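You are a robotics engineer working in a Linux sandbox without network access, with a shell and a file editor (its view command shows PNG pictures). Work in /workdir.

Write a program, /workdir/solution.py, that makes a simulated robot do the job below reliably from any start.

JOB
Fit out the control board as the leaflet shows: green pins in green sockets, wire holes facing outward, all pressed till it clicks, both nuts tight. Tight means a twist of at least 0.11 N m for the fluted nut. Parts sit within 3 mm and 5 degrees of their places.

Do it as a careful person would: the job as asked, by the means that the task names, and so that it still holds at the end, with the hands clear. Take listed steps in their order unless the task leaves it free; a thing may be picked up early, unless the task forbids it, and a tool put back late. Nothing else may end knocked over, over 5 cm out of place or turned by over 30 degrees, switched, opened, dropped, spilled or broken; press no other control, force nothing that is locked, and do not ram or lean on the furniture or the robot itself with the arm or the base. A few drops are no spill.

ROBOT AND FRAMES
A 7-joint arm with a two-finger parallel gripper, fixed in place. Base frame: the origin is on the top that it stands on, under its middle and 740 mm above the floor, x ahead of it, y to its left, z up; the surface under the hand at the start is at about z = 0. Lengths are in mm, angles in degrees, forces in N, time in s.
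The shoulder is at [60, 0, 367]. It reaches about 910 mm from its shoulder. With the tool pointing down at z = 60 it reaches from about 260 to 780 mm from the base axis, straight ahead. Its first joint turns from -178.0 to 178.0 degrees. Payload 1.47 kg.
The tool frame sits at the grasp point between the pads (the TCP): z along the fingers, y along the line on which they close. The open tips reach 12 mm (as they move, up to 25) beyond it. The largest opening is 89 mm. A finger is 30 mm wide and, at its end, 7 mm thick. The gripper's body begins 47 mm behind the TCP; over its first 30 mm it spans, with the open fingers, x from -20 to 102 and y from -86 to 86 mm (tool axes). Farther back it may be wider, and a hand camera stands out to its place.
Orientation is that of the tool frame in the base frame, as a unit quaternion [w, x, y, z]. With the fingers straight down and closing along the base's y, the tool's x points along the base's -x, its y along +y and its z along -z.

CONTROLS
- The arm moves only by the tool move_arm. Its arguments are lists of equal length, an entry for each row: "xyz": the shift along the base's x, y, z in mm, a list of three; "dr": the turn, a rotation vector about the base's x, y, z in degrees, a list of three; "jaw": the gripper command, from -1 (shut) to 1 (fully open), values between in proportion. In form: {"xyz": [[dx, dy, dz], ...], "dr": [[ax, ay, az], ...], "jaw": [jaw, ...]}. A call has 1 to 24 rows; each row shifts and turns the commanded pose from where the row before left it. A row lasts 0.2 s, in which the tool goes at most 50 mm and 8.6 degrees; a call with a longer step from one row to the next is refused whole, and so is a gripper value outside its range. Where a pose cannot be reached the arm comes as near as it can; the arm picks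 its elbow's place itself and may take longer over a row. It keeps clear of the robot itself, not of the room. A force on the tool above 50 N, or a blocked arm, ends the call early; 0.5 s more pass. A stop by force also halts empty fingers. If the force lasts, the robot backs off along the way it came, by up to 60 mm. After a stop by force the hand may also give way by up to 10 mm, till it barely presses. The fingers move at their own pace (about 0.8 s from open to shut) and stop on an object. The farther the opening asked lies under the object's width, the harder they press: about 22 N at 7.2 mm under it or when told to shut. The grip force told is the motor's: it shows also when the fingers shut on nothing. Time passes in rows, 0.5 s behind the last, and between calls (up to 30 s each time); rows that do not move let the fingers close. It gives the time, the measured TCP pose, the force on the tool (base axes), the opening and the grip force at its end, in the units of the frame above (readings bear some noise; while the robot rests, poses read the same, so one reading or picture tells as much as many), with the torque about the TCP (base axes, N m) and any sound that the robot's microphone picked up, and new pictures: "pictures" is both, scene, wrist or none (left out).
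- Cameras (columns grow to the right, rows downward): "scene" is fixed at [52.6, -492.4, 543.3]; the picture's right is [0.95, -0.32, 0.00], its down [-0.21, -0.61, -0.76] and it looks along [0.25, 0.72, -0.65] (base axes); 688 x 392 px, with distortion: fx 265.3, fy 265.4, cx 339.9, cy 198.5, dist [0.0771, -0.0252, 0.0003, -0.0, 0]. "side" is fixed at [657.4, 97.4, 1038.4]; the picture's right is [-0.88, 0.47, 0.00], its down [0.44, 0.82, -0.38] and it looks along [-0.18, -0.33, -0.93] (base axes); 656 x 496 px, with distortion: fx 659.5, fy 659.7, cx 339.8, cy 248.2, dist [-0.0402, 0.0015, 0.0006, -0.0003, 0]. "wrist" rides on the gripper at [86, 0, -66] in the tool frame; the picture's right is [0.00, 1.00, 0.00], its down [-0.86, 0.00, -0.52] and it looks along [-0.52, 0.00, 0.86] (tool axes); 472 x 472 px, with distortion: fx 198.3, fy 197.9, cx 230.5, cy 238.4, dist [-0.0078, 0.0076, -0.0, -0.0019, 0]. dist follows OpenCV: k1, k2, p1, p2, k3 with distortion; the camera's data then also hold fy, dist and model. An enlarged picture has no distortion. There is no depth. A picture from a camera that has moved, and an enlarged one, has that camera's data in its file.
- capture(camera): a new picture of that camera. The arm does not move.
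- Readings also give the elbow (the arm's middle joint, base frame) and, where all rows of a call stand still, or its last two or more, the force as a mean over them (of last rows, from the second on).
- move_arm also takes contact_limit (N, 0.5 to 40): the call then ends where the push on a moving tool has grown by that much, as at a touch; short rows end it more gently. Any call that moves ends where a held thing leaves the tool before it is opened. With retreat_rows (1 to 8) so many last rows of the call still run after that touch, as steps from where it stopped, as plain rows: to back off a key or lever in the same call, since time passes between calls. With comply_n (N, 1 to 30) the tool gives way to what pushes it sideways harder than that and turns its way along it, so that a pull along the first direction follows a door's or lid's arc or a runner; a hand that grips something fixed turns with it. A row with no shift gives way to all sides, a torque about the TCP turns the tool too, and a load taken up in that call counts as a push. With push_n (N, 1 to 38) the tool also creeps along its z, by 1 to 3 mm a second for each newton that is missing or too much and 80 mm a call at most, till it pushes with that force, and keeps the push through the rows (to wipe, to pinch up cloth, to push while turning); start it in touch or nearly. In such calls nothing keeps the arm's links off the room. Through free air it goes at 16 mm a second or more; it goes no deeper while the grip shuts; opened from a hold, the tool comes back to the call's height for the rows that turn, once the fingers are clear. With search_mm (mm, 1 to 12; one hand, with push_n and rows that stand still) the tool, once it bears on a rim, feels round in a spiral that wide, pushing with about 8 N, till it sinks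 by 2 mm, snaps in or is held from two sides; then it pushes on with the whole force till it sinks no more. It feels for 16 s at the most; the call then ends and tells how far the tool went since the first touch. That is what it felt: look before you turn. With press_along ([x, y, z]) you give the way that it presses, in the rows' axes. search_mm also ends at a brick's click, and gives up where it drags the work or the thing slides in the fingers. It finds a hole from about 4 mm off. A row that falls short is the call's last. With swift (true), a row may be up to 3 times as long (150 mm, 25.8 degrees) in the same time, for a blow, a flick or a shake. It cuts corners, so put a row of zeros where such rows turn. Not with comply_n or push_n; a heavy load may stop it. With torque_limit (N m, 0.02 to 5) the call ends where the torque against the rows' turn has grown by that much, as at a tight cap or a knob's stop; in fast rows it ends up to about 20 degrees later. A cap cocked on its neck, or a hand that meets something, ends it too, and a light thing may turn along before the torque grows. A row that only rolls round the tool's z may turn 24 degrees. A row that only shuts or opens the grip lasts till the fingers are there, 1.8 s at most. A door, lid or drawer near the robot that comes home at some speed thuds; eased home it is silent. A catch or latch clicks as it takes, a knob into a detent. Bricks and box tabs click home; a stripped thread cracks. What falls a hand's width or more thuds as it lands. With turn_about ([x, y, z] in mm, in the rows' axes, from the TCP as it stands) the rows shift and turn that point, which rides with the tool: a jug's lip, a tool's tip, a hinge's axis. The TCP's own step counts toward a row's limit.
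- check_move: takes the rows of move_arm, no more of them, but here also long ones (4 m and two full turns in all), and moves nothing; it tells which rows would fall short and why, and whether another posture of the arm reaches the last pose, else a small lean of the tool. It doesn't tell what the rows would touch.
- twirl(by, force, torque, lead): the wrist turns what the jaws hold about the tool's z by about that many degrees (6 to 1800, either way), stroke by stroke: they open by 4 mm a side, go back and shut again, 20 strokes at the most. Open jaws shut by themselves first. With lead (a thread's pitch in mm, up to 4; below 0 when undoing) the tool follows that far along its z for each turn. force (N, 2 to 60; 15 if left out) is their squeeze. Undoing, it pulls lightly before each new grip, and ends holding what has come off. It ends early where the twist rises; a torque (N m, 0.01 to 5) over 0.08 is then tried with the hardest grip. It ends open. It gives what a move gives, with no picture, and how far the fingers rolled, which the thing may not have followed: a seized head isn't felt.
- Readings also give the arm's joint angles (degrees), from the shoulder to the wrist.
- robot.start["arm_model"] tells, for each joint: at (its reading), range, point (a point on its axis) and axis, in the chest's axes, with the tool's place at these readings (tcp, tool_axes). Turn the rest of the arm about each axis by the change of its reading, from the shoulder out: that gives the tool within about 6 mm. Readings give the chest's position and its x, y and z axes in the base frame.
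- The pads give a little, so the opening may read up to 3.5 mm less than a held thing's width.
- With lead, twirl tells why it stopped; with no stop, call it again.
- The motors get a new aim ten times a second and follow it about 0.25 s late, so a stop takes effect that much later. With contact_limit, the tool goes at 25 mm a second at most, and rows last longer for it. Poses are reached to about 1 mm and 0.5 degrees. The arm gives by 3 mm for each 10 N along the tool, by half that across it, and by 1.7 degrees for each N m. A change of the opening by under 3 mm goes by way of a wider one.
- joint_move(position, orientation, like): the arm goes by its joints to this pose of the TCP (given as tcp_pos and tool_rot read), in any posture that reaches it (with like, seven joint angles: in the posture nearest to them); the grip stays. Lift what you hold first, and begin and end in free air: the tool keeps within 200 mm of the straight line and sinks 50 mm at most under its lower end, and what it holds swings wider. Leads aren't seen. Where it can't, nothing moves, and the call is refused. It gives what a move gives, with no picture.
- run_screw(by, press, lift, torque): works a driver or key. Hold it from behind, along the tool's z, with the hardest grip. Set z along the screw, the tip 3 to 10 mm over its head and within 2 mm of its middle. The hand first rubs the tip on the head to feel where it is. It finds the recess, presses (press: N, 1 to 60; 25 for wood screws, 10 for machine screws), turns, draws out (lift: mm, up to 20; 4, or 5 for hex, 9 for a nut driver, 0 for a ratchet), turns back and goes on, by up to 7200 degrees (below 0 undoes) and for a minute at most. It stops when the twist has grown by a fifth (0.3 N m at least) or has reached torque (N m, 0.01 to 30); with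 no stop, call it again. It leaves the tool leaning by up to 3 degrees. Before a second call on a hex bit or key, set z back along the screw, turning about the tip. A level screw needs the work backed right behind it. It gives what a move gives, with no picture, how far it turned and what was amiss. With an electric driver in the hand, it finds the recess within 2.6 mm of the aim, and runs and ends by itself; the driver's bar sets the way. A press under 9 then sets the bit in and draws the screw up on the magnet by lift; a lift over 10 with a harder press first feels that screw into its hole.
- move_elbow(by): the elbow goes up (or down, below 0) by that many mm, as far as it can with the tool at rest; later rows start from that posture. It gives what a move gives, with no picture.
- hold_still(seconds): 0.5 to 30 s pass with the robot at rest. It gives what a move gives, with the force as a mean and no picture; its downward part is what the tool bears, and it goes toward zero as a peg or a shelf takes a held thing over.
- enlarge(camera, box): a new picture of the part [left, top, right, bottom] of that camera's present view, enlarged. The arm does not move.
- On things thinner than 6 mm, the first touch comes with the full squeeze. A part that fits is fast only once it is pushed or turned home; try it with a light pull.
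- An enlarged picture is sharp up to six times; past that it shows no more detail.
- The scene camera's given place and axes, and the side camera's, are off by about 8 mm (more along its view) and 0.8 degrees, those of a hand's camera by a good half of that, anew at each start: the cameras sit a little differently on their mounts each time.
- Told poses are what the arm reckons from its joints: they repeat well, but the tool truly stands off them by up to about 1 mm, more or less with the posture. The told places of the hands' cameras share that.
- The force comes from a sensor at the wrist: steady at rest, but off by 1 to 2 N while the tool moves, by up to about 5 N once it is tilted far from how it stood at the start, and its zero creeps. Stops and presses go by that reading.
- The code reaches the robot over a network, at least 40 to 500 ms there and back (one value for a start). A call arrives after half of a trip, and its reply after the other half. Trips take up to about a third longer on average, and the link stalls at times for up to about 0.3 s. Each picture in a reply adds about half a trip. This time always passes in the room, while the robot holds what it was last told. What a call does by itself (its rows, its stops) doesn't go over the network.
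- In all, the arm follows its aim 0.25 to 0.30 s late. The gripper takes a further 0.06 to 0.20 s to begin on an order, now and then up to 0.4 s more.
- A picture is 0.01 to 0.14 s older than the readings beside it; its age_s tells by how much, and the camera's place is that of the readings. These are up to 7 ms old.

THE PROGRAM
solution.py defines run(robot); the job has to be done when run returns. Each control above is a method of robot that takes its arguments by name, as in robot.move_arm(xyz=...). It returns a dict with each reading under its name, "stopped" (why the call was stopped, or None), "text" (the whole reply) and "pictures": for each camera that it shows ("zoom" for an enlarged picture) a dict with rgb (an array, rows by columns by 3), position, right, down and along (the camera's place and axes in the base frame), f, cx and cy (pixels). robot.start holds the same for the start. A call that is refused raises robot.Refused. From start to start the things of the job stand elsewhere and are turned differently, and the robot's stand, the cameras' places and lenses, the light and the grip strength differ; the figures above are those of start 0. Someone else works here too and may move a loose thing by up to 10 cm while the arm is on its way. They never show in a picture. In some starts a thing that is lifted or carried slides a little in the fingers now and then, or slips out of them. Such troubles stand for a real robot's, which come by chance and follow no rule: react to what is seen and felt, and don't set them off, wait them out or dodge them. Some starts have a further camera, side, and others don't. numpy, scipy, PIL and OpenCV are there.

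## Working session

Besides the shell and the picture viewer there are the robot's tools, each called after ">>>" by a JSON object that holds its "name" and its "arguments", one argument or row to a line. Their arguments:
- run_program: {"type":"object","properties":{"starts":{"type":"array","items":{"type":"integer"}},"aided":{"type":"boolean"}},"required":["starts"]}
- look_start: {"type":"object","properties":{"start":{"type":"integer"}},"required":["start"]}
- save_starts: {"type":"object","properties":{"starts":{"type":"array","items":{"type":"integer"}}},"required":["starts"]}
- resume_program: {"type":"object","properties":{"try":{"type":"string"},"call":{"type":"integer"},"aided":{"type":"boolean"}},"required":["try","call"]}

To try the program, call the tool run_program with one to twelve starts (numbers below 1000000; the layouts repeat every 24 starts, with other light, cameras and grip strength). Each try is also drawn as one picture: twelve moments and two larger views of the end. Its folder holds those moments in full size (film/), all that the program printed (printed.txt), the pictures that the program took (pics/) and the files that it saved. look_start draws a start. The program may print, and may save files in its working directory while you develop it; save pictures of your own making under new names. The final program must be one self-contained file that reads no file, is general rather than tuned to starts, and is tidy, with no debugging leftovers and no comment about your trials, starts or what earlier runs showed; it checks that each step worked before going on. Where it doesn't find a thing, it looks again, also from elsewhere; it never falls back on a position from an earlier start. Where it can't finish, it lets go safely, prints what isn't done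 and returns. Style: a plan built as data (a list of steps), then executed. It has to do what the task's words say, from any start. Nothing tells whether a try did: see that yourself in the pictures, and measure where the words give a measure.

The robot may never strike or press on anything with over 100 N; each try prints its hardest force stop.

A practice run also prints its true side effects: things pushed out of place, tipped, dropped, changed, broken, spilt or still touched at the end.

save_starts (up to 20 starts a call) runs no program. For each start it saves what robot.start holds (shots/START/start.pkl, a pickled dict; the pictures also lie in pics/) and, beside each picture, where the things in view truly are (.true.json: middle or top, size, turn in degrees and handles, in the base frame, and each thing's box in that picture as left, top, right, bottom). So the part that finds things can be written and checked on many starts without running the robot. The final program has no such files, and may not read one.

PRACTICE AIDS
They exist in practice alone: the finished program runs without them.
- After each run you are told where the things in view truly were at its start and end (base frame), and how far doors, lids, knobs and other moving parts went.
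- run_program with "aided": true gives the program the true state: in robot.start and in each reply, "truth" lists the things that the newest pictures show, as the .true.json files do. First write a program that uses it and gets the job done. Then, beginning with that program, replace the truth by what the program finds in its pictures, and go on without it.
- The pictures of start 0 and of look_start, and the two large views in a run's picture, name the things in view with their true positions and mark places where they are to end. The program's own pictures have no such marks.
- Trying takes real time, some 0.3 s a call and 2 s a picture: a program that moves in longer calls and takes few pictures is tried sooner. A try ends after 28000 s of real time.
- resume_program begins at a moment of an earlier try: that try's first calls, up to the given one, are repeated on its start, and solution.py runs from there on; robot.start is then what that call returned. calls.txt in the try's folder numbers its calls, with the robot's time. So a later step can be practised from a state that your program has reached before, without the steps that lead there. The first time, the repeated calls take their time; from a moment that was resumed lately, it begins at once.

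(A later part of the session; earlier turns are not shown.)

```bash
cd /workdir && cat src/i_scout.py shim.py t_steps.py build.py
```

```text
# ---------------------------------------------------------------- looking round

def stereo_points(first, second, hand):
    """Points in space, and their colours, from two views taken side by side."""
    baseline = second.camera[:3, 3] - first.camera[:3, 3]
    right = baseline / norm(baseline)
    down = np.cross(first.camera[:3, 2] + second.camera[:3, 2], right)
    axes = np.c_[right, down / norm(down), np.cross(right, down / norm(down))]
    span, (width, height) = 128, first.size
    rays = np.dstack([*((np.mgrid[-span:width, 0:height].T - first.size / 2) / first.f).transpose(2, 0, 1), np.ones((height, width + span))]) @ axes.T
    images, masks = [], []
    for view in (first, second):
        pixels = view.project(view.camera[:3, 3] + 500 * rays)
        images.append(np.clip(view.sample(pixels) * 120, 0, 255).astype(np.uint8))
        masks.append(view.shows(pixels, 4) & ~view.lookup(hand, pixels))
    matcher = cv2.StereoSGBM_create(0, span, 5, 600, 2400, 1, 0, 15, 150, 1, cv2.STEREO_SGBM_MODE_HH)
    disparity = matcher.compute(*images) / 16
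    rows, columns = np.nonzero((disparity > 8) & masks[0])
    both = masks[1][rows, np.maximum(columns - disparity[rows, columns].astype(int), 0)]
    rows, columns = rows[both], columns[both]
    points = first.camera[:3, 3] + rays[rows, columns] * first.f * norm(baseline) / disparity[rows, columns, None]
    return points, images[0][rows, columns] / 120 - 0.05


def solid_part(points, cell=10.0):
    """The cells that many points fall in and that hang together in large lumps."""
    cells, counts = np.unique(np.rint(points / cell).astype(int), axis=0, return_counts=True)
    cells = cells[counts >= 3]
    grid = np.zeros(np.ptp(cells, axis=0) + 1, bool)
    index = tuple((cells - cells.min(0)).T)
    grid[index] = True
    lumps = ndimage.label(grid, np.ones((3, 3, 3)))[0][index]
    return cells[np.bincount(lumps)[lumps] > 40] * cell


def blobs(view, mask, least, most, height):
    """Place and area of the patches of a mask whose area in mm² is within bounds; large ones first."""
    closed = cv2.morphologyEx(mask.astype(np.uint8), cv2.MORPH_CLOSE, np.ones((3, 3)))
    _, _, stats, centres = cv2.connectedComponentsWithStats(closed)
    places = view.on_level(centres, height)[1:]
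    areas = stats[1:, cv2.CC_STAT_AREA] * (view.depth(places) / view.f) ** 2
    return [(places[k], areas[k]) for k in np.argsort(-areas) if least < areas[k] < most]


def ring(centre, radius):
    around = np.radians(np.arange(0, 360, 15))
    return centre + radius * np.c_[np.cos(around), np.sin(around), 0 * around]


def silhouette(scene, view, margin=0):
    """The pixels that the bodies of a scene may cover."""
    mask = np.zeros(view.size[::-1], np.uint8)
    for body, pose in scene:
        if view.depth(apply(pose, body.points)).min() > 20:
            cv2.fillConvexPoly(mask, cv2.convexHull(view.project(apply(pose, body.points)).astype(np.int32)), 1)
    return cv2.dilate(mask, np.ones((2 * margin + 1,) * 2)) > 0


class Scout:
    """Moves the hand about, maps the bench and finds the board and the parts."""

    def __init__(self, arm, eye, room):
        self.arm, self.eye, self.room, self.pairs, self.tiles, self.level = arm, eye, room, {}, {}, None
        self.bearing = heading(arm.pose[:3, 3] - arm.kinematics.foot)

    def station(self, bearing, outer):
        radius, lean = (450, 25) if outer else (370, 0)
        return shift(*self.arm.kinematics.foot) @ turn(z=bearing) @ shift(radius, 0, 345) @ turn(z=180) @ turn(y=lean) @ TOOL_DOWN

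    def viewpoint(self, target, yaw, lean, distance):
        tool = turn(z=yaw) @ turn(y=lean) @ TOOL_DOWN
        return shift(*(target - apply(tool @ self.eye.mount, [0, 0, distance]))) @ tool

    def stations(self):
        return [(self.bearing + a, True) for a in (-50, -25, 0, 25, 50)] + [(self.bearing + a, False) for a in (45, 15, -15, -45)]

    def travel(self, goal, joints=None, load=None):
        """Takes the hand to a pose in free air, over higher ground where the direct way is not clear."""
        arm, room = self.arm, self.room
        joints = room.posture(goal) if joints is None else joints
        if joints is None:
            raise Trouble("the hand can't get there")
        boxes, points = hand_boxes(arm.opening, arm.opening), room.obstacles()
        boxes = boxes if load is None else np.r_[boxes, [[load.min(0), load.max(0)]]]
        raised = [shift(z=np.clip(260 - pose[2, 3], 0, 110)) @ pose for pose in (arm.pose, goal)]
        up, down = [(pose, arm.kinematics.refine(pose, near)) for pose, near in zip(raised, (arm.joints, joints))]
        high = [(pose, room.posture(pose)) for pose in (self.station(self.bearing, False) @ shift(z=60), self.station(self.bearing, False))]
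        detours = [[], [up], [down], [up, down]] + [way for top in high for way in ([top], [up, top], [top, down], [up, top, down])]
        for extra, detour in product((22, 6), detours):
            legs = detour + [(goal, joints)]
            postures = [arm.joints] + [posture for _, posture in legs]
            if all(p is not None for p in postures) and all(room.way_is_clear(a, b, boxes, points, extra) for a, b in zip(postures, postures[1:])):
                for pose, posture in legs:
                    arm.swing(posture, pose)
                return
        raise Trouble("no clear way was found")

    def visit(self, goal):
        """Takes the empty hand to a pose from which to look; False if there is no room or no way."""
        if room_ahead(goal, hand_boxes(FULL_OPENING, FULL_OPENING), self.room.obstacles() + [0, 0, 0, 20], 0, np.zeros(1))[0] < 0:
            return False
        try:
            self.travel(goal)
        except Trouble:
            return False
        return True

    def take_pair(self, bearing, outer):
        views = [self.eye.whole_view() for aside in (-3.5, 3.5) if self.visit(self.station(bearing + aside, outer))]
        if len(views) == 2:
            self.pairs[bearing, outer] = views, self.eye.hand_mask(views[1]), self.eye.error
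        return len(views) == 2

    def map_tall_things(self):
        found = []
        for views, hand, error in self.pairs.values():
            found.append(stereo_points(*[view.moved(inv(error) @ self.eye.error) for view in views], hand)[0])
        points = np.concatenate(found)
        self.level = solid_part(points[np.abs(points[:, 2]) < 10] * [1, 1, 0])
        points = points[(points[:, 2] > 28) & (norm(points - self.arm.kinematics.foot, axis=1) < 1050)]
        for body, pose in self.room.scene():
            points = points[~is_within(body, pose, points, 22)]
        self.room.set_tall(solid_part(points))

    def learn_bench_colour(self, views, hand):
        points, colours = stereo_points(*views, hand)
        level = colours[np.abs(points[:, 2]) < 22]
        if len(level) > 5000:
            self.eye.bench = np.median(level, axis=0) * views[0].bench
        return len(level) > 5000

    def spot_board(self, sag):
        view = self.eye.whole_view()
        for place, _ in blobs(view, colour_evidence(view.image)[..., COLOUR_NAMES.index("pcb")] > 0.3, 2500, 30000, PCB_TOP):
            sighting = search(BOARD, [np.eye(4)], self.eye.look(place, 165), place, 70, sag=sag)
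            if sighting.quality > 0.45 and sighting.agreement > 0.4:
                return sighting.pose
        return None

    def find_board(self):
        for aside in (0, 30, -30, 60, -60, 90, -90, 15, -15, 45, -45):
            place = (self.bearing + aside, True)
            if self.take_pair(*place) and self.learn_bench_colour(*self.pairs[place][:2]):
                self.room.board = self.spot_board(8)
                if self.room.board is not None:
                    return
        raise Trouble("the control board was not found")

    def calibrate(self):
        """Measures how the camera sits on the hand, from the board seen from several sides and from the fingers."""
        arm, eye, room = self.arm, self.eye, self.room
        flat = levelled(room.board)
        target, sightings = apply(flat, [0, -15, PCB_TOP]), []

        def add(body, pose, view, leeway, slack, known):
            sighting = sight(body, pose, view, leeway, slack=slack)
            fit = fit_pose(body, sighting.pose, view, leeway, reaches=(4, 3))
            if fit.quality > (0.58 if known is None else 0.42):
                sightings.append((view.camera @ inv(eye.error), view.camera, body, fit, known))
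                eye.error, room.board = solve_mount(sightings, flat)

        for yaw, lean in ((180, 25), (215, 0), (260, 0), (300, 0), (180, 0), (140, 0), (100, 0), (60, 0)):
            tool = self.viewpoint(target, self.bearing + yaw, lean, 300)
            if self.visit(tool):
                add(BOARD, room.board, eye.look(target, 105), [8, 8, 8, 1, 1, 1.5], 12 if len(sightings) < 3 else 5, None)
        if len(sightings) < 3:
            raise Trouble("the board was not seen clearly from enough sides")
        self.travel(self.station(self.bearing + 15, True))
        for opening in (45, 30, 18):
            arm.grip(opening)
            add(fingers_body(arm.opening), arm.pose, eye.look(apply(arm.pose, [8, 0, 10]), opening / 2 + 20), [2, 2, 2, 0.3, 0.3, 0.3], 2.5, arm.pose)
        arm.grip(FULL_OPENING)

    def hunt(self, wanted, place, any_rest):
        """Looks from one station for parts of the wanted kinds; a kind is struck off as it is found."""
        if self.visit(self.station(*place)):
            view = self.eye.enlarge(self.eye.width * np.array([0.5, 0.29 if place[1] else 0.38]), self.eye.width / 4)
            self.tiles[place] = view, self.pick_out(wanted, view, any_rest)

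    def pick_out(self, wanted, view, any_rest):
        """Takes a closer look at each patch of a wanted colour on the bench; gives the mask of bare bench."""
        evidence, hidden = colour_evidence(view.image), self.eye.hand_mask(view)
        bare = ~hidden & (evidence[..., 1:].max(-1) < 0.25)
        hidden |= silhouette(self.room.board_scene(), view)
        for kind in list(dict.fromkeys(wanted)):
            body, mask = kind.body, (evidence[..., kind.colours].max(-1) > 0.3) & ~hidden
            for spot, area in blobs(view, mask, 0.15 * body.radius ** 2, 4 * body.radius ** 2, body.middle[2] / 2):
                known = any(is_within(t.kind.body, t.pose, [spot], 4)[0] for t in self.room.loose if t.kind is not BRACKET or kind is BRACKET)
                if kind in wanted and not known and view.lookup(bare, view.project(ring(spot, 0.75 * np.sqrt(area) + 9))).mean() > 0.3:
                    close = self.eye.look(spot, 1.4 * body.radius + 10)
                    others = [(fingers_body(self.arm.opening), self.arm.pose)] + self.room.scene()
                    sighting = search(body, kind.rests if any_rest else kind.rests[:1], close, spot, 0.5 * body.radius + 5, others)
                    if sighting.is_convincing():
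                        self.room.loose.append(Thing(kind, sighting.pose))
                        wanted.remove(kind)
        return bare

    def map_clutter(self):
        """Sorts the bench into bare places and those where something unknown lies."""
        grid = np.mgrid[-900:900:3.0, -900:900:3.0, 3:4].reshape(3, -1).T + self.arm.kinematics.foot
        seen, bare = np.zeros((2, len(grid)), bool)
        for view, mask in self.tiles.values():
            pixels = view.project(grid)
            shown = view.shows(pixels) & (view.depth(grid) > 50)
            seen[shown] |= ~view.lookup(silhouette(self.room.scene(), view, 3), pixels[shown])
            bare[shown] |= view.lookup(mask, pixels[shown])
        unknown = (seen & ~bare).reshape(600, 600)
        unknown = ndimage.binary_opening(unknown, np.ones((2, 2))) & ~ndimage.binary_erosion(unknown, iterations=5)
        unknown, bare = grid[unknown.ravel()], thinned(grid[bare], 15)
        for body, pose in self.room.scene():
            unknown = unknown[~is_within(body, pose, unknown, 6)]
        self.room.clutter = thinned(unknown, 4) + 7 * UP
        tree = KDTree(self.level)
        self.room.bare = bare[np.all([tree.query(bare + offset)[0] < 20 for offset in ring(0, 45)[::3]], axis=0)]

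    def look_down_on(self, place, radius):
        """A picture from well above a place, or None if the hand can't get there."""
        bearing = heading(place - self.arm.kinematics.foot)
        for lean, yaw in product((15, 35), (180, 220, 140, 260, 100)):
            if self.visit(self.viewpoint(place, bearing + yaw, lean, 340)):
                self.arm.grip(FULL_OPENING)
                return self.eye.look(place, radius)
        return None

    def follow_board(self):
        """Makes sure of the board's place, and looks round for it if it has been moved."""
        room, known = self.room, self.room.board
        view = self.look_down_on(apply(known, [0, -15, PCB_TOP]), 125)
        if view:
            sighting = sight(BOARD, levelled(known), view, [5, 5, 1, 0.15, 0.15, 3], room.scene()[1:], 10)
            if sighting.quality > 0.55 and sighting.agreement > 0.4:
                return room.move_board(sighting.pose)
        for place in sorted(self.stations(), key=lambda place: abs(place[0] - self.bearing)):
            pose = self.spot_board(0.5) if self.visit(self.station(*place)) else None
            if pose is not None:
                return room.move_board(pose)
        raise Trouble("the control board was not found again")

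    def seek(self, kind, near):
        """Looks again for a part, however it may lie: first round a place, then from every station."""
        wanted, view = [kind], self.look_down_on(near, 170)
        if view:
            self.pick_out(wanted, view, True)
        for place in self.stations():
            if wanted:
                self.hunt(wanted, place, True)

    def survey(self, kinds):
        self.arm.move(shift(z=max(0.0, 380 - self.arm.pose[2, 3])) @ self.arm.pose)
        self.find_board()
        self.bearing = heading(self.room.board[:3, 3] - self.arm.kinematics.foot)
        for place in self.stations():
            self.take_pair(*place)
        self.map_tall_things()
        self.calibrate()
        self.map_tall_things()
        wanted = list(kinds)
        for place in self.stations():
            self.hunt(wanted, place, False)
        for place in self.stations():
            if wanted:
                self.hunt(wanted, (place[0] + 12, place[1]), True)
        self.map_tall_things()
        self.map_clutter()


# ---- dev shim
import pickle as _pk, time as _tm, os as _os, traceback as _tb
np.set_printoptions(suppress=True,linewidth=200,precision=2)
_log=open('log.txt','w'); _n=[0]; _S={'calls':0}
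def log(*a): print(f"[{_S['calls']}]",*a,file=_log,flush=True)
def _overlay(view,scene,name):
    rgb=np.clip((view.image-0.05)*view.bench,0,255); im=(255*(rgb[:,:,::-1]/255.)**0.75).astype(np.uint8).copy()
    b,p=scene[0]; e=visible_edges(b,p,list(scene[1:]),view,step=4)
    for u in e.pixels: cv2.circle(im,tuple(np.round(u).astype(int).tolist()),0,(0,255,255),-1)
    cv2.imwrite(f'v{_S["calls"]:04d}_{name}.jpg',im)
def _name(body):
    for k,v in globals().items():
        if isinstance(v,Kind) and v.body is body: return k
    return 'BOARD' if body is BOARD else 'FINGERS'
_sight=sight; _search=search
def sight(body,pose,view,leeway,others=(),*a,**k):
    s=_sight(body,pose,view,leeway,others,*a,**k); _S['view']=view
    if not _S.get('in'):
        import sys; fr=sys._getframe(1); me=fr.f_locals.get('self'); arm=getattr(me,'arm',None)
        with open('sights.pkl','ab') as fh: _pk.dump(dict(call=_S['calls'],who=fr.f_code.co_name,name=_name(body),prior=pose,pose=s.pose,q=s.quality,a=s.agreement,leeway=leeway,camera=view.camera,bench=view.bench,tool=arm and arm.pose,opening=arm and arm.opening),fh)
        log('  sight',_name(body),'d',apply(s.pose,body.middle)-apply(pose,body.middle),six_of(s.pose@inv(pose))[3:],'q %.2f a %.2f'%s[1:3]); _overlay(view,[(body,s.pose)]+list(others),_name(body))
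    return s
def search(body,rests,view,near,within,others=(),*a,**k):
    _S['in']=1; t=_tm.time(); s=_search(body,rests,view,near,within,others,*a,**k); _S['in']=0
    log('  search',_name(body),len(rests),'at',apply(s.pose,body.middle),'yaw %.0f tilt %.0f'%(heading(s.pose[:,0]),angle_between(s.pose[:3,2],UP)),'q %.2f a %.2f'%s[1:3],'%.1fs'%(_tm.time()-t)); _overlay(view,[(body,s.pose)]+list(others),'s_'+_name(body))
    return s
_slide_of=slide_of
def slide_of(marks,view,tool):
    t=_tm.time(); m,g=_slide_of(marks,view,tool); c=marks.points.mean(0)
    log('  slide',apply(m,c)-c,'pitch %.1f gain %.3f n %d %.1fs'%(six_of(m)[4],g,len(marks.points),_tm.time()-t))
    rgb=np.clip((view.image-0.05)*view.bench,0,255); im=(255*(rgb[:,:,::-1]/255.)**0.75).astype(np.uint8).copy()
    for u in view.project(apply(tool,marks.points)): cv2.circle(im,tuple(np.round(u).astype(int).tolist()),0,(0,255,255),-1)
    for u in view.project(apply(tool@m,marks.points)): cv2.circle(im,tuple(np.round(u).astype(int).tolist()),0,(255,0,255),-1)
    cv2.imwrite(f'v{_S["calls"]:04d}_slide.jpg',im)
    _pk.dump(dict(points=marks.points,normals=marks.normals,camera=view.camera,f=view.f,centre=view.centre,bench=view.bench,tool=tool,truth=_S.get('truth')),open(f's{_S["calls"]:04d}.pkl','wb'))
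    return m,g
class _Robot:
    def __init__(s,r): s.r=r; s.start=r.start; s.Refused=r.Refused
    def __getattr__(s,n):
        def f(**k):
            _S['calls']+=1
            try: r=getattr(s.r,n)(**k)
            except s.Refused as e: log(n,'REFUSED',str(e)[:200]); raise
            if 'truth' in r and n=='enlarge': _S['truth']=r['truth']
            if n=='enlarge' and not _S.get('k'): _S['k']=1; log('enlarge keys',list(r))
            if n=='enlarge' and 'heard' in r: log('enlarge HEARD',r['heard'])
            if n!='enlarge':
                o={a:b for a,b in k.items() if a not in('xyz','dr','jaw','position','orientation','like')}
                extra={a:b for a,b in r.items() if a not in s.start and a not in('truth','mean force','stops so far') and not a.startswith('stopped') and not a.startswith('joints allow')}
                log(n,len(k.get('xyz',[])) or '',o or '','t',r['time'],r['tcp_pos'],'F',r['contact_force'],'w',r['gripper_width'],r['gripper_force'],'j',(str(np.round(r['joint angles']).astype(int))+(' DEV %.0f'%np.abs(np.array(r['joint angles'])-k['like']).max() if np.abs(np.array(r['joint angles'])-k['like']).max()>25 else '')) if n=='joint_move' else '',(r['stopped'] or '').replace('the force on the tool changed by as much as was asked','TOUCH').split('; the commanded')[0][:140],extra or '','')
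            return r
        return f
def _trace(cls,name,fmt):
    f=getattr(cls,name)
    def g(s,*a,**k):
        t=_tm.time()
        try: r=f(s,*a,**k)
        except Trouble as e: log('!!',name,'TROUBLE',e); raise
        log('--',name,fmt(s,a,r),'%.0fs'%(_tm.time()-t)); return r
    setattr(cls,name,g)
def _truth(p):
    T=_S.get('truth')
    if not T: return ''
    L=T if isinstance(T,list) else T.get('things',[])
    if not L: return ''
    t=min(L,key=lambda t:norm(np.array(t['centre'])-p)); return f"TRUE {t['name']} d {np.array(t['centre'])-p} yaw {t['yaw']} tilt {t['tilt']}"
if 'Fitter' in globals():
    _ln=lambda T:'%.0f'%angle_between(T[:3,2],-UP)
    _hp=lambda s:apply(s.arm.pose@s.hold.pose,s.hold.body.middle)
    _trace(Fitter,'choose',lambda s,a,r:f"{a[0].name}: at {r[0].middle()} lean {_ln(r[0].pose@r[1].tool)}/{_ln(r[1].goal.pose@r[1].tool)} w {r[1].width} area {r[1].area:.0f} {'STAGE' if r[1].goal.onward else ''}")
    _trace(Hand,'close_on',lambda s,a,r:f"vs plan {six_of(s.hold.pose@a[1].tool)} marks {len(s.hold.marks.points)} z {a[0].pose[2,3]:.1f} {_truth(_hp(s))}")
    _trace(Hand,'check_hold',lambda s,a,r:f"{'SLID '+str(apply(s.hold.pose,s.hold.body.middle)-apply(s.hold.taken,s.hold.body.middle))+str(six_of(s.hold.pose@inv(s.hold.taken))[3:]) if r else ''} {_truth(_hp(s))}")
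    def _flip(s,a,r):
        t=a[0]
        if len(t.kind.symmetries)>1: return _truth(t.middle())
        _S['in']=1; m=[sight(t.kind.body,t.pose@turn(z=y),_S['view'],AT_REST,s.scene(t),2) for y in (0,180)]; _S['in']=0
        return 'flip q %.2f/%.2f a %.2f/%.2f'%(m[0][1],m[1][1],m[0][2],m[1][2])+' yaw %.0f '%heading(t.pose[:,0])+_truth(t.middle())
    _trace(Hand,'look_again',_flip)
    _trace(Fitter,'line_up',lambda s,a,r:f"home {r:.1f}")
    _trace(Hand,'set_down',lambda s,a,r:"")
    _trace(Fitter,'press_home',lambda s,a,r:"")
    _trace(Fitter,'recover',lambda s,a,r:"")
    _trace(Scout,'seek',lambda s,a,r:a[0].name)
    _trace(Scout,'survey',lambda s,a,r:f"{len(s.room.loose)} parts, err {six_of(s.eye.error)}")
    _trace(Fitter,'attempt',lambda s,a,r:"DONE "+a[0].name)
    _survey=Scout.survey
    def _sv(s,kinds):
        _survey(s,kinds); room=s.room
        _pk.dump(dict(error=s.eye.error,bench=s.eye.bench,board=room.board,loose=[(_name(t.kind.body),t.pose) for t in room.loose],tall=room.tall,clutter=room.clutter,bare=room.bare,bearing=s.bearing,start={k:v for k,v in s.arm.robot.start.items() if k!='pictures'}),open('world.pkl','wb'))
    Scout.survey=_sv
if 'run' in globals():
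    _run=run
    def run(robot):
        t=_tm.time()
        try: _run(_Robot(robot))
        finally: print('real %.0f s'%(_tm.time()-t))
def _load(fitter,robot):
    import glob
    for f in glob.glob('/workdir/data/world*.pkl'):
        w=_pk.load(open(f,'rb'))
        if np.allclose(w['start']['tcp_pos'],robot.start['tcp_pos'],atol=.3) and np.allclose(w['start']['joint angles'],robot.start['joint angles'],atol=.3): break
    else: raise SystemExit('no world')
    room=fitter.room; room.board=w['board']; room.tall=w['tall']; room.tall_tree=KDTree(room.tall); room.clutter=w['clutter']; room.bare=w['bare']
    room.loose=[Thing(globals()[n],p) for n,p in w['loose']]
    for t in room.loose:
        if t.kind is SPACER: room.clutter=room.clutter[norm((room.clutter-t.middle())[:,:2],axis=1)>40]
    fitter.eye.error=w['error']; fitter.eye.bench=w['bench']; fitter.scout.bearing=w['bearing']
    fitter.arm.move(shift(z=max(0.0, 380 - fitter.arm.pose[2, 3])) @ fitter.arm.pose)
    T=fitter.scout.station(w['bearing']+30,True); fitter.arm.swing(room.posture(T),T)
def run(robot):
    robot=_Robot(robot); t=_tm.time(); fitter=Fitter(robot); _load(fitter,robot)
    try:
        for k in eval(open('/workdir/steps.txt').read()): fitter.carry_out(PLAN[k])
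    except Trouble as e: print('NOT DONE',e)
    fitter.withdraw()
    print('real %.0f'%(_tm.time()-t))
import glob,sys
code=''.join(open(f).read() for f in sorted(glob.glob('/workdir/src/*.py'))).rstrip()+'\n'
for extra in sys.argv[1:]: code+='\n\n'+open(f'/workdir/{extra}').read()
open('/workdir/solution.py','w').write(code)
```

```bash
cd /workdir && cat src/b_colour.py src/b_shape.py src/d_find.py src/d_vision.py
```

```text
# ---------------------------------------------------------------- colours
# Each colour as it shows beside a bench top of BENCH, and how far its lightness, depth and hue vary.

BENCH = np.array([150.0, 131.0, 104.0])
COLOURS = {
    "bench": ((138, 119, 91), 0.30, 0.07, 0.03), "black": ((42, 39, 37), 0.50, 0.12, 0.06),
    "green": ((58, 112, 60), 0.42, 0.12, 0.13), "red": ((140, 36, 28), 0.55, 0.35, 0.13),
    "purple": ((52, 30, 72), 0.45, 0.30, 0.09), "orange": ((170, 92, 50), 0.38, 0.15, 0.06),
    "blue": ((55, 115, 175), 0.30, 0.12, 0.05), "pcb": ((41, 60, 95), 0.40, 0.22, 0.06),
    "white": ((170, 162, 156), 0.22, 0.05, 0.025), "metal": ((140, 135, 134), 0.45, 0.06, 0.025),
    "yellow": ((150, 116, 54), 0.42, 0.13, 0.04), "lime": ((105, 132, 62), 0.30, 0.10, 0.06),
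    "mint": ((105, 110, 96), 0.45, 0.06, 0.04),
}
COLOUR_NAMES = list(COLOURS)
COLOUR_MEANS = np.log([rgb / BENCH + 0.05 for rgb, *_ in COLOURS.values()])


def colour_evidence(image):
    """For each pixel and colour: from -1 (surely not that colour) to 1 (that, and not the bench)."""
    grey, logs, odds = np.ones(3) / np.sqrt(3), np.log(image), []
    for mean, (_, lightness, depth, hue) in zip(COLOUR_MEANS, COLOURS.values()):
        tint = (mean - mean.mean()) / norm(mean - mean.mean())
        scaled = (logs - mean) @ np.array([grey / np.sqrt(3) / lightness, tint / depth, np.cross(grey, tint) / hue]).T
        odds.append((1 + (scaled ** 2).sum(-1) / 6) ** -4.5 / (lightness * depth * hue))
    odds = np.stack(odds, -1)
    otherwise = 0.7 * odds[..., :1] + 0.3 * odds.mean(-1, keepdims=True) + 0.1
    return np.clip(np.log(odds / otherwise) / 3.5, -1, 1).astype(np.float32)


# ---------------------------------------------------------------- shapes

def thinned(points, spacing):
    return points[np.unique(np.rint(points / spacing), axis=0, return_index=True)[1]]


class Solid:
    """A convex piece of one colour, less an optional convex bore."""

    def __init__(self, colour, points, bore=None):
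        self.colour, self.points, self.bore = COLOUR_NAMES.index(colour), np.array(points, float), bore
        hull = ConvexHull(self.points)
        self.planes, self.volume = np.unique(hull.equations.round(5) + 0.0, axis=0), hull.volume
        on = (np.abs(self.points @ self.planes[:, :3].T + self.planes[:, 3]) < 2e-3).astype(int)
        self.edges = np.argwhere(np.triu(on @ on.T >= 2, 1))

    def span(self, origin, rays):
        """Depths at which the rays enter and leave, and the faces' normals there."""
        slope = rays @ self.planes[:, :3].T + 1e-12
        depth = -(self.planes[:, :3] @ origin + self.planes[:, 3]) / slope
        enter, leave = np.where(slope < 0, depth, -np.inf), np.where(slope > 0, depth, np.inf)
        return enter.max(1), leave.min(1), self.planes[enter.argmax(1), :3], self.planes[leave.argmin(1), :3]

    def hit(self, origin, rays):
        near, far, normal, _ = self.span(origin, rays)
        if self.bore:
            start, end, _, wall = self.bore.span(origin, rays)
            hollow = (start <= near + 0.05) & (near < end) & (start < end)
            near, normal = np.where(hollow, end + 0.02, near), np.where(hollow[:, None], -wall, normal)
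        return np.where((near < far) & (near > 0), near, np.inf), normal


class Body:
    """A rigid thing made of solids."""

    def __init__(self, solids):
        self.solids = solids
        pieces = solids + [s.bore for s in solids if s.bore]
        self.ends = np.concatenate([s.points[s.edges] for s in pieces])
        self.points = np.concatenate([s.points for s in solids])
        self.low, self.high = self.points.min(0), self.points.max(0)
        self.middle = (self.low + self.high) / 2
        self.radius = norm(self.points - self.middle, axis=1).max()
        self.centres = np.array([s.points.mean(0) for s in solids])
        self.radii = np.array([norm(s.points - c, axis=1).max() for s, c in zip(solids, self.centres)])
        self.outline = thinned(np.concatenate([np.linspace(a, b, int(norm(b - a) / 2) + 2) for a, b in self.ends]), 1.5)


def box(colour, x, y, width, length, bottom, top, bevel=0.0, bore=None):
    half = np.array([width, length, top - bottom]) / 2
    insets = bevel * (1 - np.eye(3)) if bevel else np.zeros((1, 3))
    corners = [sign * (half - inset) for sign in product((-1, 1), repeat=3) for inset in insets]
    return Solid(colour, np.array(corners) + [x, y, (bottom + top) / 2], bore)


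def disc(colour, x, y, diameter, bottom, top, sides=20, bore=None):
    around = (np.arange(sides) + 0.5) * 2 * np.pi / sides
    radius = diameter / (1 + np.cos(np.pi / sides))
    return Solid(colour, [(x + radius * np.cos(a), y + radius * np.sin(a), z) for z in (bottom, top) for a in around], bore)


def slab(colour, width, length, corner, bottom, top, bore=None):
    """A centred plate with rounded corners."""
    arc = np.radians([0, 30, 60, 90])
    outline = np.c_[width / 2 - corner * (1 - np.cos(arc)), length / 2 - corner * (1 - np.sin(arc))]
    return Solid(colour, [(sx * x, sy * y, z) for sx, sy, z in product((-1, 1), (-1, 1), (bottom, top)) for x, y in outline], bore)


def agreement(body, pose, view, others=()):
    """How well the picture's colours bear out the body at this pose, and over what area in mm²."""
    corners = view.project(apply(pose, body.points))
    low, high = np.maximum(corners.min(0), 0), np.minimum(corners.max(0), view.size - 1)
    if (high - low < 4).any():
        return -1.0, 0.0
    step = (high - low).max() / 64
    pixels = np.mgrid[low[0]:high[0]:step, low[1]:high[1]:step].reshape(2, -1).T
    depth, colour, _, index = cast([(body, pose)] + list(others), view, pixels)
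    own = index == 0
    if own.sum() < 20:
        return -1.0, 0.0
    evidence = colour_evidence(view.sample(pixels[None, own])[0])
    return evidence[np.arange(own.sum()), colour[own]].mean(), ((step * depth[own] / view.f) ** 2).sum()


def slide_by_colour(body, poses, view, within):
    """Slides each pose over the bench to where the colours suit it best; the best come first."""
    middle = apply(poses[0], body.middle)
    scale = view.f / view.depth(middle)
    cells, spare = 20, int(np.ceil(within / body.radius * 18))
    step, centre = body.radius * scale / 18, view.project(middle)
    wide = centre + step * np.mgrid[-cells - spare:cells + spare + 1, -cells - spare:cells + spare + 1].T
    evidence = colour_evidence(view.sample(wide, step / 2)) * view.shows(wide, 0)[..., None]
    window = wide[spare:-spare, spare:-spare].reshape(-1, 2)
    ranked = []
    for pose in poses:
        _, colour, _, index = cast([(body, pose)], view, window)
        score = np.zeros((2 * spare + 1,) * 2, np.float32)
        for k in np.unique(colour[index == 0]):
            stencil = (colour == k).astype(np.float32).reshape(2 * cells + 1, -1)
            score += cv2.matchTemplate(np.ascontiguousarray(evidence[..., k]), stencil, cv2.TM_CCORR)
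        _, best, _, place = cv2.minMaxLoc(score)
        ends = view.on_level(centre + step * np.array([[spare, spare], place]) - step * spare, middle[2])
        ranked.append((best, shift(*(ends[1] - ends[0])) @ pose))
    return [pose for _, pose in sorted(ranked, key=lambda entry: -entry[0])]


class Sighting(namedtuple("Sighting", "pose quality agreement area")):
    """A fitted pose, with how well the edges and the colours bear it out."""

    def merit(self):
        return self.quality + 0.3 * self.agreement

    def is_convincing(self):
        return self.merit() > 0.6 and self.agreement > 0.12


def sight(body, pose, view, leeway, others=(), slack=2.5, axes=None):
    """Fits a body whose edges are expected within so many mm, and rates the result."""
    reach = int(np.clip(slack * view.f / view.depth(apply(pose, body.middle)), 5, 60))
    reaches = [r for r in (reach, reach // 2, reach // 4) if r > 4] + [4]
    fit = fit_pose(body, pose, view, leeway, others, reaches, axes)
    return Sighting(fit.pose, fit.quality, *agreement(body, fit.pose, view, others))


def search(body, rests, view, near, within, others=(), sag=0.5):
    """Finds a body that lies in one of its resting poses, turned any way, near a place on the bench."""
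    spot = np.r_[near[:2], 0]
    trials = [shift(*spot) @ turn(z=yaw) @ rest for rest in rests for yaw in range(0, 360, 15)]
    leads = []
    for pose in slide_by_colour(body, trials, view, within):
        if len(leads) < 2 + len(rests) and all(norm(six_of(inv(lead) @ pose)[3:]) > 25 for lead in leads):
            leads.append(pose)
    sightings = []
    for lead in leads:
        finer = [turned_about(apply(lead, body.middle), z=angle) @ lead for angle in (-9, -6, -3, 0, 3, 6, 9)]
        pose = slide_by_colour(body, finer, view, body.radius / 6)[0]
        sightings.append(sight(body, pose, view, [5, 5, sag, 0.5, 0.5, 8], others, body.radius / 25 + 1.5))
    return max(sightings, key=lambda s: max(s.agreement, 0) * s.area * (0.3 + s.quality))


Marks = namedtuple("Marks", "points normals")


def edge_marks(body, pose, view, fingers, tool):
    """Those edges of a held body that show clearly and well away from the fingers, in the tool's frame."""
    edges = visible_edges(body, pose, [(fingers, tool)], view)
    found, strength = edge_peaks(edge_response(view, edges, 6), np.zeros(len(edges.points)), 3.0)
    pixels, depth = edges.pixels + found[:, None] * edges.normals, view.depth(apply(pose, edges.points))
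    clear = np.all([cast([(body, pose), (fingers, tool)], view, pixels + [aside, 0])[3] != 1 for aside in (-7, 7)], axis=0)
    points = apply(inv(tool), view.camera[:3, 3] + view.rays(pixels) * depth[:, None])
    return Marks(points[clear & (strength > 0.5)], edges.normals[clear & (strength > 0.5)])


def slide_of(marks, view, tool):
    """The motion between the pads that lays the marks best on the picture's edges, and how much better than none."""
    middle, logs = marks.points.mean(0), np.log(view.image) @ SHADE_BLIND.astype(np.float32)
    ray = (middle - apply(inv(tool), view.camera[:3, 3])) * [1, 0, 1]
    ways = np.array([np.cross(ray, [0, 1, 0]), ray]) / norm(ray)

    def merits(image, pitch, shifts):
        pixels = view.project(apply(tool, apply(turned_about(middle, y=pitch), marks.points) + (shifts @ ways)[:, None]))
        sides = [cv2.remap(image, (pixels + k * marks.normals).astype(np.float32), None, cv2.INTER_LINEAR, borderMode=cv2.BORDER_REPLICATE)
                 for k in (-6, -2, 2, 6)]
        steps = norm(np.diff(sides, axis=0), axis=-1)
        peaks = np.maximum(steps[1] - 0.25 * (steps[0] + steps[2]), 0)
        return (peaks / (peaks + 0.08)).mean(1) - 0.006 * norm(shifts * [1, 2], axis=1) - 0.002 * abs(pitch)

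    best = np.zeros(3)
    for blur, strides, counts in ((2.0, [0.3, 1.5, 2.0], [24, 4, 14]), (1.0, [0.08, 0.3, 0.5], [6, 6, 5])):
        image = cv2.GaussianBlur(logs, (0, 0), blur)
        across, along, pitches = [at + stride * np.arange(-count, count + 1) for at, stride, count in zip(best, strides, counts)]
        shifts = np.array(list(product(across, along)))
        table = np.array([merits(image, pitch, shifts) for pitch in pitches])
        row, column = np.unravel_index(table.argmax(), table.shape)
        best = np.r_[shifts[column], pitches[row]]
    return shift(*best[:2] @ ways) @ turned_about(middle, y=best[2]), table.max() - merits(image, 0, np.zeros((1, 2)))[0]


# ---------------------------------------------------------------- pictures

class View:
    """A picture with its pinhole camera; colours are relative to the bench top."""

    def __init__(self, picture, camera, bench):
        self.camera, self.f, self.centre = camera, picture["f"], np.array([picture["cx"], picture["cy"]])
        self.image = cv2.GaussianBlur(picture["rgb"].astype(np.float32), (0, 0), 0.7) / bench.astype(np.float32) + 0.05
        self.size, self.bench = np.array(self.image.shape[1::-1]), bench

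    def moved(self, change):
        view = copy(self)
        view.camera = self.camera @ change
        return view

    def project(self, points):
        local = apply(inv(self.camera), points)
        return self.f * local[..., :2] / np.maximum(local[..., 2:], 1.0) + self.centre

    def rays(self, pixels):
        return np.c_[(pixels - self.centre) / self.f, np.ones(len(pixels))] @ self.camera[:3, :3].T

    def on_level(self, pixels, height):
        rays = self.rays(pixels)
        return self.camera[:3, 3] + rays * (height - self.camera[2, 3]) / np.minimum(rays[:, 2:], -1e-3)

    def depth(self, points):
        return apply(inv(self.camera), points)[..., 2]

    def shows(self, pixels, margin=2):
        return ((pixels >= margin) & (pixels <= self.size - 1 - margin)).all(-1)

    def lookup(self, mask, pixels):
        columns, rows = np.moveaxis(np.clip(np.rint(pixels), 0, self.size - 1).astype(int), -1, 0)
        return mask[rows, columns]

    def sample(self, pixels, blur=0.0):
        pixels = pixels.astype(np.float32)
        image = cv2.GaussianBlur(self.image, (0, 0), blur) if blur > 0.6 else self.image
        return cv2.remap(image, pixels[..., 0], pixels[..., 1], cv2.INTER_LINEAR, borderMode=cv2.BORDER_REPLICATE)


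def cast(scene, view, pixels):
    """Depth, colour, normal and index of what a scene of (body, pose) shows at the pixels."""
    count = len(pixels)
    depth, colour, normal, index = np.full(count, np.inf), np.zeros(count, int), np.tile(UP, (count, 1)), np.full(count, -1)
    world = view.rays(pixels)
    for k, (body, pose) in enumerate(scene):
        origin, rays = apply(inv(pose), view.camera[:3, 3]), world @ pose[:3, :3]
        offsets = body.centres - origin
        near = (offsets @ rays.T / norm(rays, axis=1)) ** 2 > ((offsets ** 2).sum(1) - body.radii ** 2)[:, None]
        for solid, mask in zip(body.solids, near):
            which = np.flatnonzero(mask)
            if len(which):
                reach, facing = solid.hit(origin, rays[which])
                front = reach < depth[which]
                which = which[front]
                depth[which], colour[which], index[which] = reach[front], solid.colour, k
                normal[which] = facing[front] @ pose[:3, :3].T
    return depth, colour, normal, index


Edges = namedtuple("Edges", "segment part points pixels normals contrast")
SHADE_BLIND = np.eye(3) - 0.6 / 3


def visible_edges(body, pose, others, view, step=4.0):
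    """Points along the body's visible edges, and the change of colour expected across each."""
    ends = view.project(apply(pose, body.ends))
    along = ends[:, 1] - ends[:, 0]
    length = norm(along, axis=1)
    counts = np.where(length > 1.5, np.clip(np.round(length / step), 1, 200), 0).astype(int)
    segment = np.repeat(np.arange(len(counts)), counts)
    part = (np.arange(len(segment)) - (np.cumsum(counts) - counts)[segment] + 0.5) / counts[segment]
    points = body.ends[segment, 0] + part[:, None] * (body.ends[segment, 1] - body.ends[segment, 0])
    pixels = view.project(apply(pose, points))
    normals = along[segment] @ [[0, 1], [-1, 0]] / length[segment, None]
    edges = [a[view.shows(pixels, 4)] for a in (segment, part, points, pixels, normals)]
    points, pixels, normals = edges[2:]
    probes = np.concatenate([pixels + k * normals for k in (0, -0.4, 0.4, -2.0, 2.0)])
    depth, colour, facing, _ = [a.reshape(5, len(pixels), *a.shape[1:]) for a in cast([(body, pose)] + others, view, probes)]
    bent = (facing[1] * facing[2]).sum(1) < 0.5
    keep = (depth[0] > view.depth(apply(pose, points)) - 0.3) & ((colour[1] != colour[2]) | bent)
    keep &= (colour[3] == colour[1]) & (colour[4] == colour[2])
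    keep &= ((facing[3] * facing[1]).sum(1) > 0.5) & ((facing[4] * facing[2]).sum(1) > 0.5) | (colour[1] != colour[2])
    contrast = (COLOUR_MEANS[colour[2]] - COLOUR_MEANS[colour[1]]) @ SHADE_BLIND
    return Edges(*[a[keep] for a in edges], contrast[keep])


def edge_response(view, edges, reach):
    """How much each place on the edges' normals looks like the expected edge."""
    offsets = np.arange(-reach - 3, reach + 4)
    line = edges.pixels[:, None] + offsets[:, None] * edges.normals[:, None]
    tangent = (edges.normals @ [[0, 1], [-1, 0]])[:, None]
    profile = sum(view.sample(line + k * tangent) for k in (-1.2, 0, 1.2)) / 3
    change = (profile[:, 4:-2] - profile[:, 2:-4]) / ((profile[:, 6:] + profile[:, :-6] + profile[:, 3:-3]) / 3) @ SHADE_BLIND
    size = norm(edges.contrast, axis=1)
    aligned = (change * edges.contrast[:, None]).sum(2) / np.maximum(size, 1e-6)[:, None]
    return np.maximum(np.where(size[:, None] > 0.25, aligned, 0.7 * norm(change, axis=2)), 0)


def edge_peaks(response, expected, spread):
    """The offset and the weight of the best peak near the expected offset on each line."""
    reach = response.shape[1] // 2
    left, mid, right = response[:, :-2], response[:, 1:-1], response[:, 2:]
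    place = np.arange(1 - reach, reach) + 0.5 * (left - right) / np.minimum(left - 2 * mid + right, -1e-6)
    strength = np.where((mid >= left) & (mid > right), mid ** 2 / (mid ** 2 + 0.07 ** 2), 0)
    best = (strength * np.sqrt(mid) * np.exp(-0.5 * ((place - expected[:, None]) / spread) ** 2)).argmax(1)
    rows = np.arange(len(best))
    return np.clip(place[rows, best], -reach, reach), strength[rows, best]


def coarse_change(response, slope, leeway):
    """The motion that lays most edges on peaks, tried out along the ways that show most in the picture."""
    reach, rows = response.shape[1] // 2, np.arange(len(response))[:, None]
    strength = cv2.GaussianBlur((response / (response + 0.15)).astype(np.float32), (2 * reach + 1, 1), reach / 12)
    strength = np.pad(strength - strength.mean(1, keepdims=True), ((0, 0), (1, 1)))
    _, sizes, ways = np.linalg.svd(slope * leeway, full_matrices=False)
    spans = np.minimum(2.0, 0.6 * reach * np.sqrt(len(slope)) / np.maximum(sizes, 1e-9))
    change, grid = np.zeros(6), np.linspace(-1, 1, 21)
    for pair, part in (([0, 1], 1.0), ([2, 3], 0.6), ([0, 1], 0.5), ([2, 3], 0.3)):
        trials = change + np.array(list(product(grid, grid))) @ (part * spans[pair, None] * ways[pair] * leeway)
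        offsets = np.clip(np.rint(slope @ trials.T).astype(int) + reach + 1, 0, 2 * reach + 2)
        change = trials[(strength[rows, offsets].mean(0) - 0.005 * ((trials / leeway) ** 2).sum(1)).argmax()]
    return change


Fit = namedtuple("Fit", "pose quality information")


def fit_pose(body, pose, view, leeway, others=(), reaches=(12, 6, 4), axes=None):
    """Moves a body till its edges lie on the picture's.

    leeway: how far it may shift along and turn about the given axes (the base's if left out).
    """
    frame = np.eye(4)
    frame[:3, :3] = np.eye(3) if axes is None else axes[:3, :3]
    frame[:3, 3] = apply(pose, body.middle)
    local, moved, prior = inv(frame) @ pose, np.zeros(6), np.diag(np.array(leeway, float) ** -2)
    for reach in reaches:
        pose = frame @ motion(moved) @ local
        edges = visible_edges(body, pose, list(others), view)
        if len(edges.points) < 12:
            return Fit(pose, 0.0, np.zeros((6, 6)))
        response = edge_response(view, edges, reach)
        nudged = [view.project(apply(frame @ motion(moved + 0.01 * unit) @ local, edges.points)) for unit in np.eye(6)]
        slope = np.stack([((p - edges.pixels) * edges.normals).sum(1) / 0.01 for p in nudged], 1)
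        change = coarse_change(response, slope, np.array(leeway, float)) if reach > 5 else np.zeros(6)
        for spread in np.geomspace(max(3.0, reach / 3), max(1.5, reach / 6), 6):
            found, strength = edge_peaks(response, slope @ change, spread)
            weight = strength / (1 + (2.5 * (found - slope @ change) / spread) ** 2) ** 2
            information = 0.15 * (slope.T * weight) @ slope
            change = np.linalg.solve(information + prior, 0.15 * (slope.T * weight) @ found - prior @ moved)
        moved = moved + change
    tolerance = max(1.0, 0.22 * view.f / view.depth(frame[:3, 3]))
    quality = np.mean(strength * np.exp(-0.5 * ((found - slope @ change) / tolerance) ** 2))
    return Fit(frame @ motion(moved) @ local, quality, information)
```

```bash
cd /workdir && cat lg.py && ls runs | tail -8 && grep -n "DONE\|TROUBLE\|pop" runs/020_start4/log.txt | cut -c1-200 && grep -n "twirl" runs/020_start*/log.txt | cut -c1-420
```

```text
import sys,re
L=open(f'runs/{sys.argv[1]}/log.txt').read().split('\n'); a,b=int(sys.argv[2]),int(sys.argv[3]); brief=len(sys.argv)>4
n=0
for l in L:
    m=re.match(r'\[(\d+)\]',l)
    if m: n=int(m[1])
    if a<=n<=b:
        if re.search(r"move_arm (1 |2 \{'contact_limit': 4\}) ?t .* j\s*$",l) and (brief or 'contact' in l): continue
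        if brief and re.search(r"(move_arm|joint_move) .* j\s*(\[.*\])?\s*$",l): continue
        l=re.sub(r"\{'contact_limit': ([\d.]+)\}",r"c\1",l).replace('move_arm','m').replace('joint_move','J').replace(', ',' ')
        print(re.sub(r' +',' ',l)[:int(__import__('os').environ.get('W',170))])
018_start0
018_start1
019_start0
019_start1
020_start0
020_start1
020_start2
020_start4
194:[212] -- attempt DONE driver in X 35s
205:[218] !! look_again TROUBLE the axis driver is not where it was expected
206:[218] !! attempt TROUBLE the axis driver is not where it was expected
257:[258] -- attempt DONE driver in Y 37s
298:[289] -- attempt DONE driver in Z 35s
337:[318] -- attempt DONE driver in E0 39s
377:[348] -- attempt DONE driver in E1 33s
430:[389] -- attempt DONE terminal block in IN 45s
481:[428] -- attempt DONE terminal block in BED 38s
533:[468] -- attempt DONE terminal block in HOT 40s
632:[544] -- attempt DONE fuse in 15A 89s
688:[583] move_arm 6 {'contact_limit': 8} t 842.9 [521.4, -176.8, 63.7] F [0.2, -1.8, 0.8] w 18.9 25.7 j   {'heard': 'pop'} 
722:[611] -- attempt DONE fuse in 10A 74s
799:[666] -- attempt DONE radio module 78s
841:[697] -- attempt DONE first spacer 40s
880:[725] -- attempt DONE second spacer 37s
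921:[755] -- attempt DONE fan bracket 46s
971:[793] -- attempt DONE first nut 171s
1022:[832] -- attempt DONE second nut 226s
1058:[858] -- attempt DONE fan 29s
runs/020_start0/log.txt:981:[793] twirl  {'by': 900, 'force': 15, 'torque': 0.15, 'lead': 0.8} t 1295.4 [531.4, -260.1, 83.4] F [-0.3, 0.1, -1.7] w 32.0 0.0 j   {'fingers rolled': 900.0, 'strokes': 6} 
runs/020_start4/log.txt:957:[782] twirl  {'by': 900, 'force': 15, 'torque': 0.15, 'lead': 0.8} t 1254.7 [529.0, -252.3, 82.2] F [0.6, 0.0, 0.5] w 31.6 0.0 j   {'fingers rolled': 900.0, 'strokes': 6} 
runs/020_start4/log.txt:962:[787] twirl  {'by': 900, 'force': 15, 'torque': 0.15, 'lead': 0.8} t 1323.2 [529.1, -252.4, 81.5] F [0.6, 0.2, 0.6] w 31.6 0.0 j   {'fingers rolled': 900.0, 'strokes': 6} 
runs/020_start4/log.txt:964:[789] twirl  {'by': 900, 'force': 15, 'torque': 0.15, 'lead': 0.8} t 1356.0 [529.4, -252.3, 81.8] F [0.8, 0.2, 0.6] w 31.6 0.1 j  the twist at the wrist rose to the torque asked for {'fingers rolled': 183.0, 'strokes': 4} 
runs/020_start4/log.txt:1008:[821] twirl  {'by': 900, 'force': 15, 'torque': 0.15, 'lead': 0.8} t 1466.3 [368.5, -252.4, 82.2] F [0.8, 0.3, 0.7] w 31.6 0.1 j   {'fingers rolled': 900.0, 'strokes': 6} 
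runs/020_start4/log.txt:1012:[825] twirl  {'by': 900, 'force': 15, 'torque': 0.15, 'lead': 0.8} t 1536.3 [368.4, -252.9, 80.8] F [0.6, 0.4, 0.7] w 31.6 0.1 j   {'fingers rolled': 900.0, 'strokes': 6} 
runs/020_start4/log.txt:1015:[828] twirl  {'by': 900, 'force': 15, 'torque': 0.15, 'lead': 0.8} t 1570.7 [368.2, -252.0, 81.0] F [0.8, 0.1, 0.8] w 31.6 0.1 j  the twist at the wrist rose to the torque asked for {'fingers rolled': 183.0, 'strokes': 4} 
```

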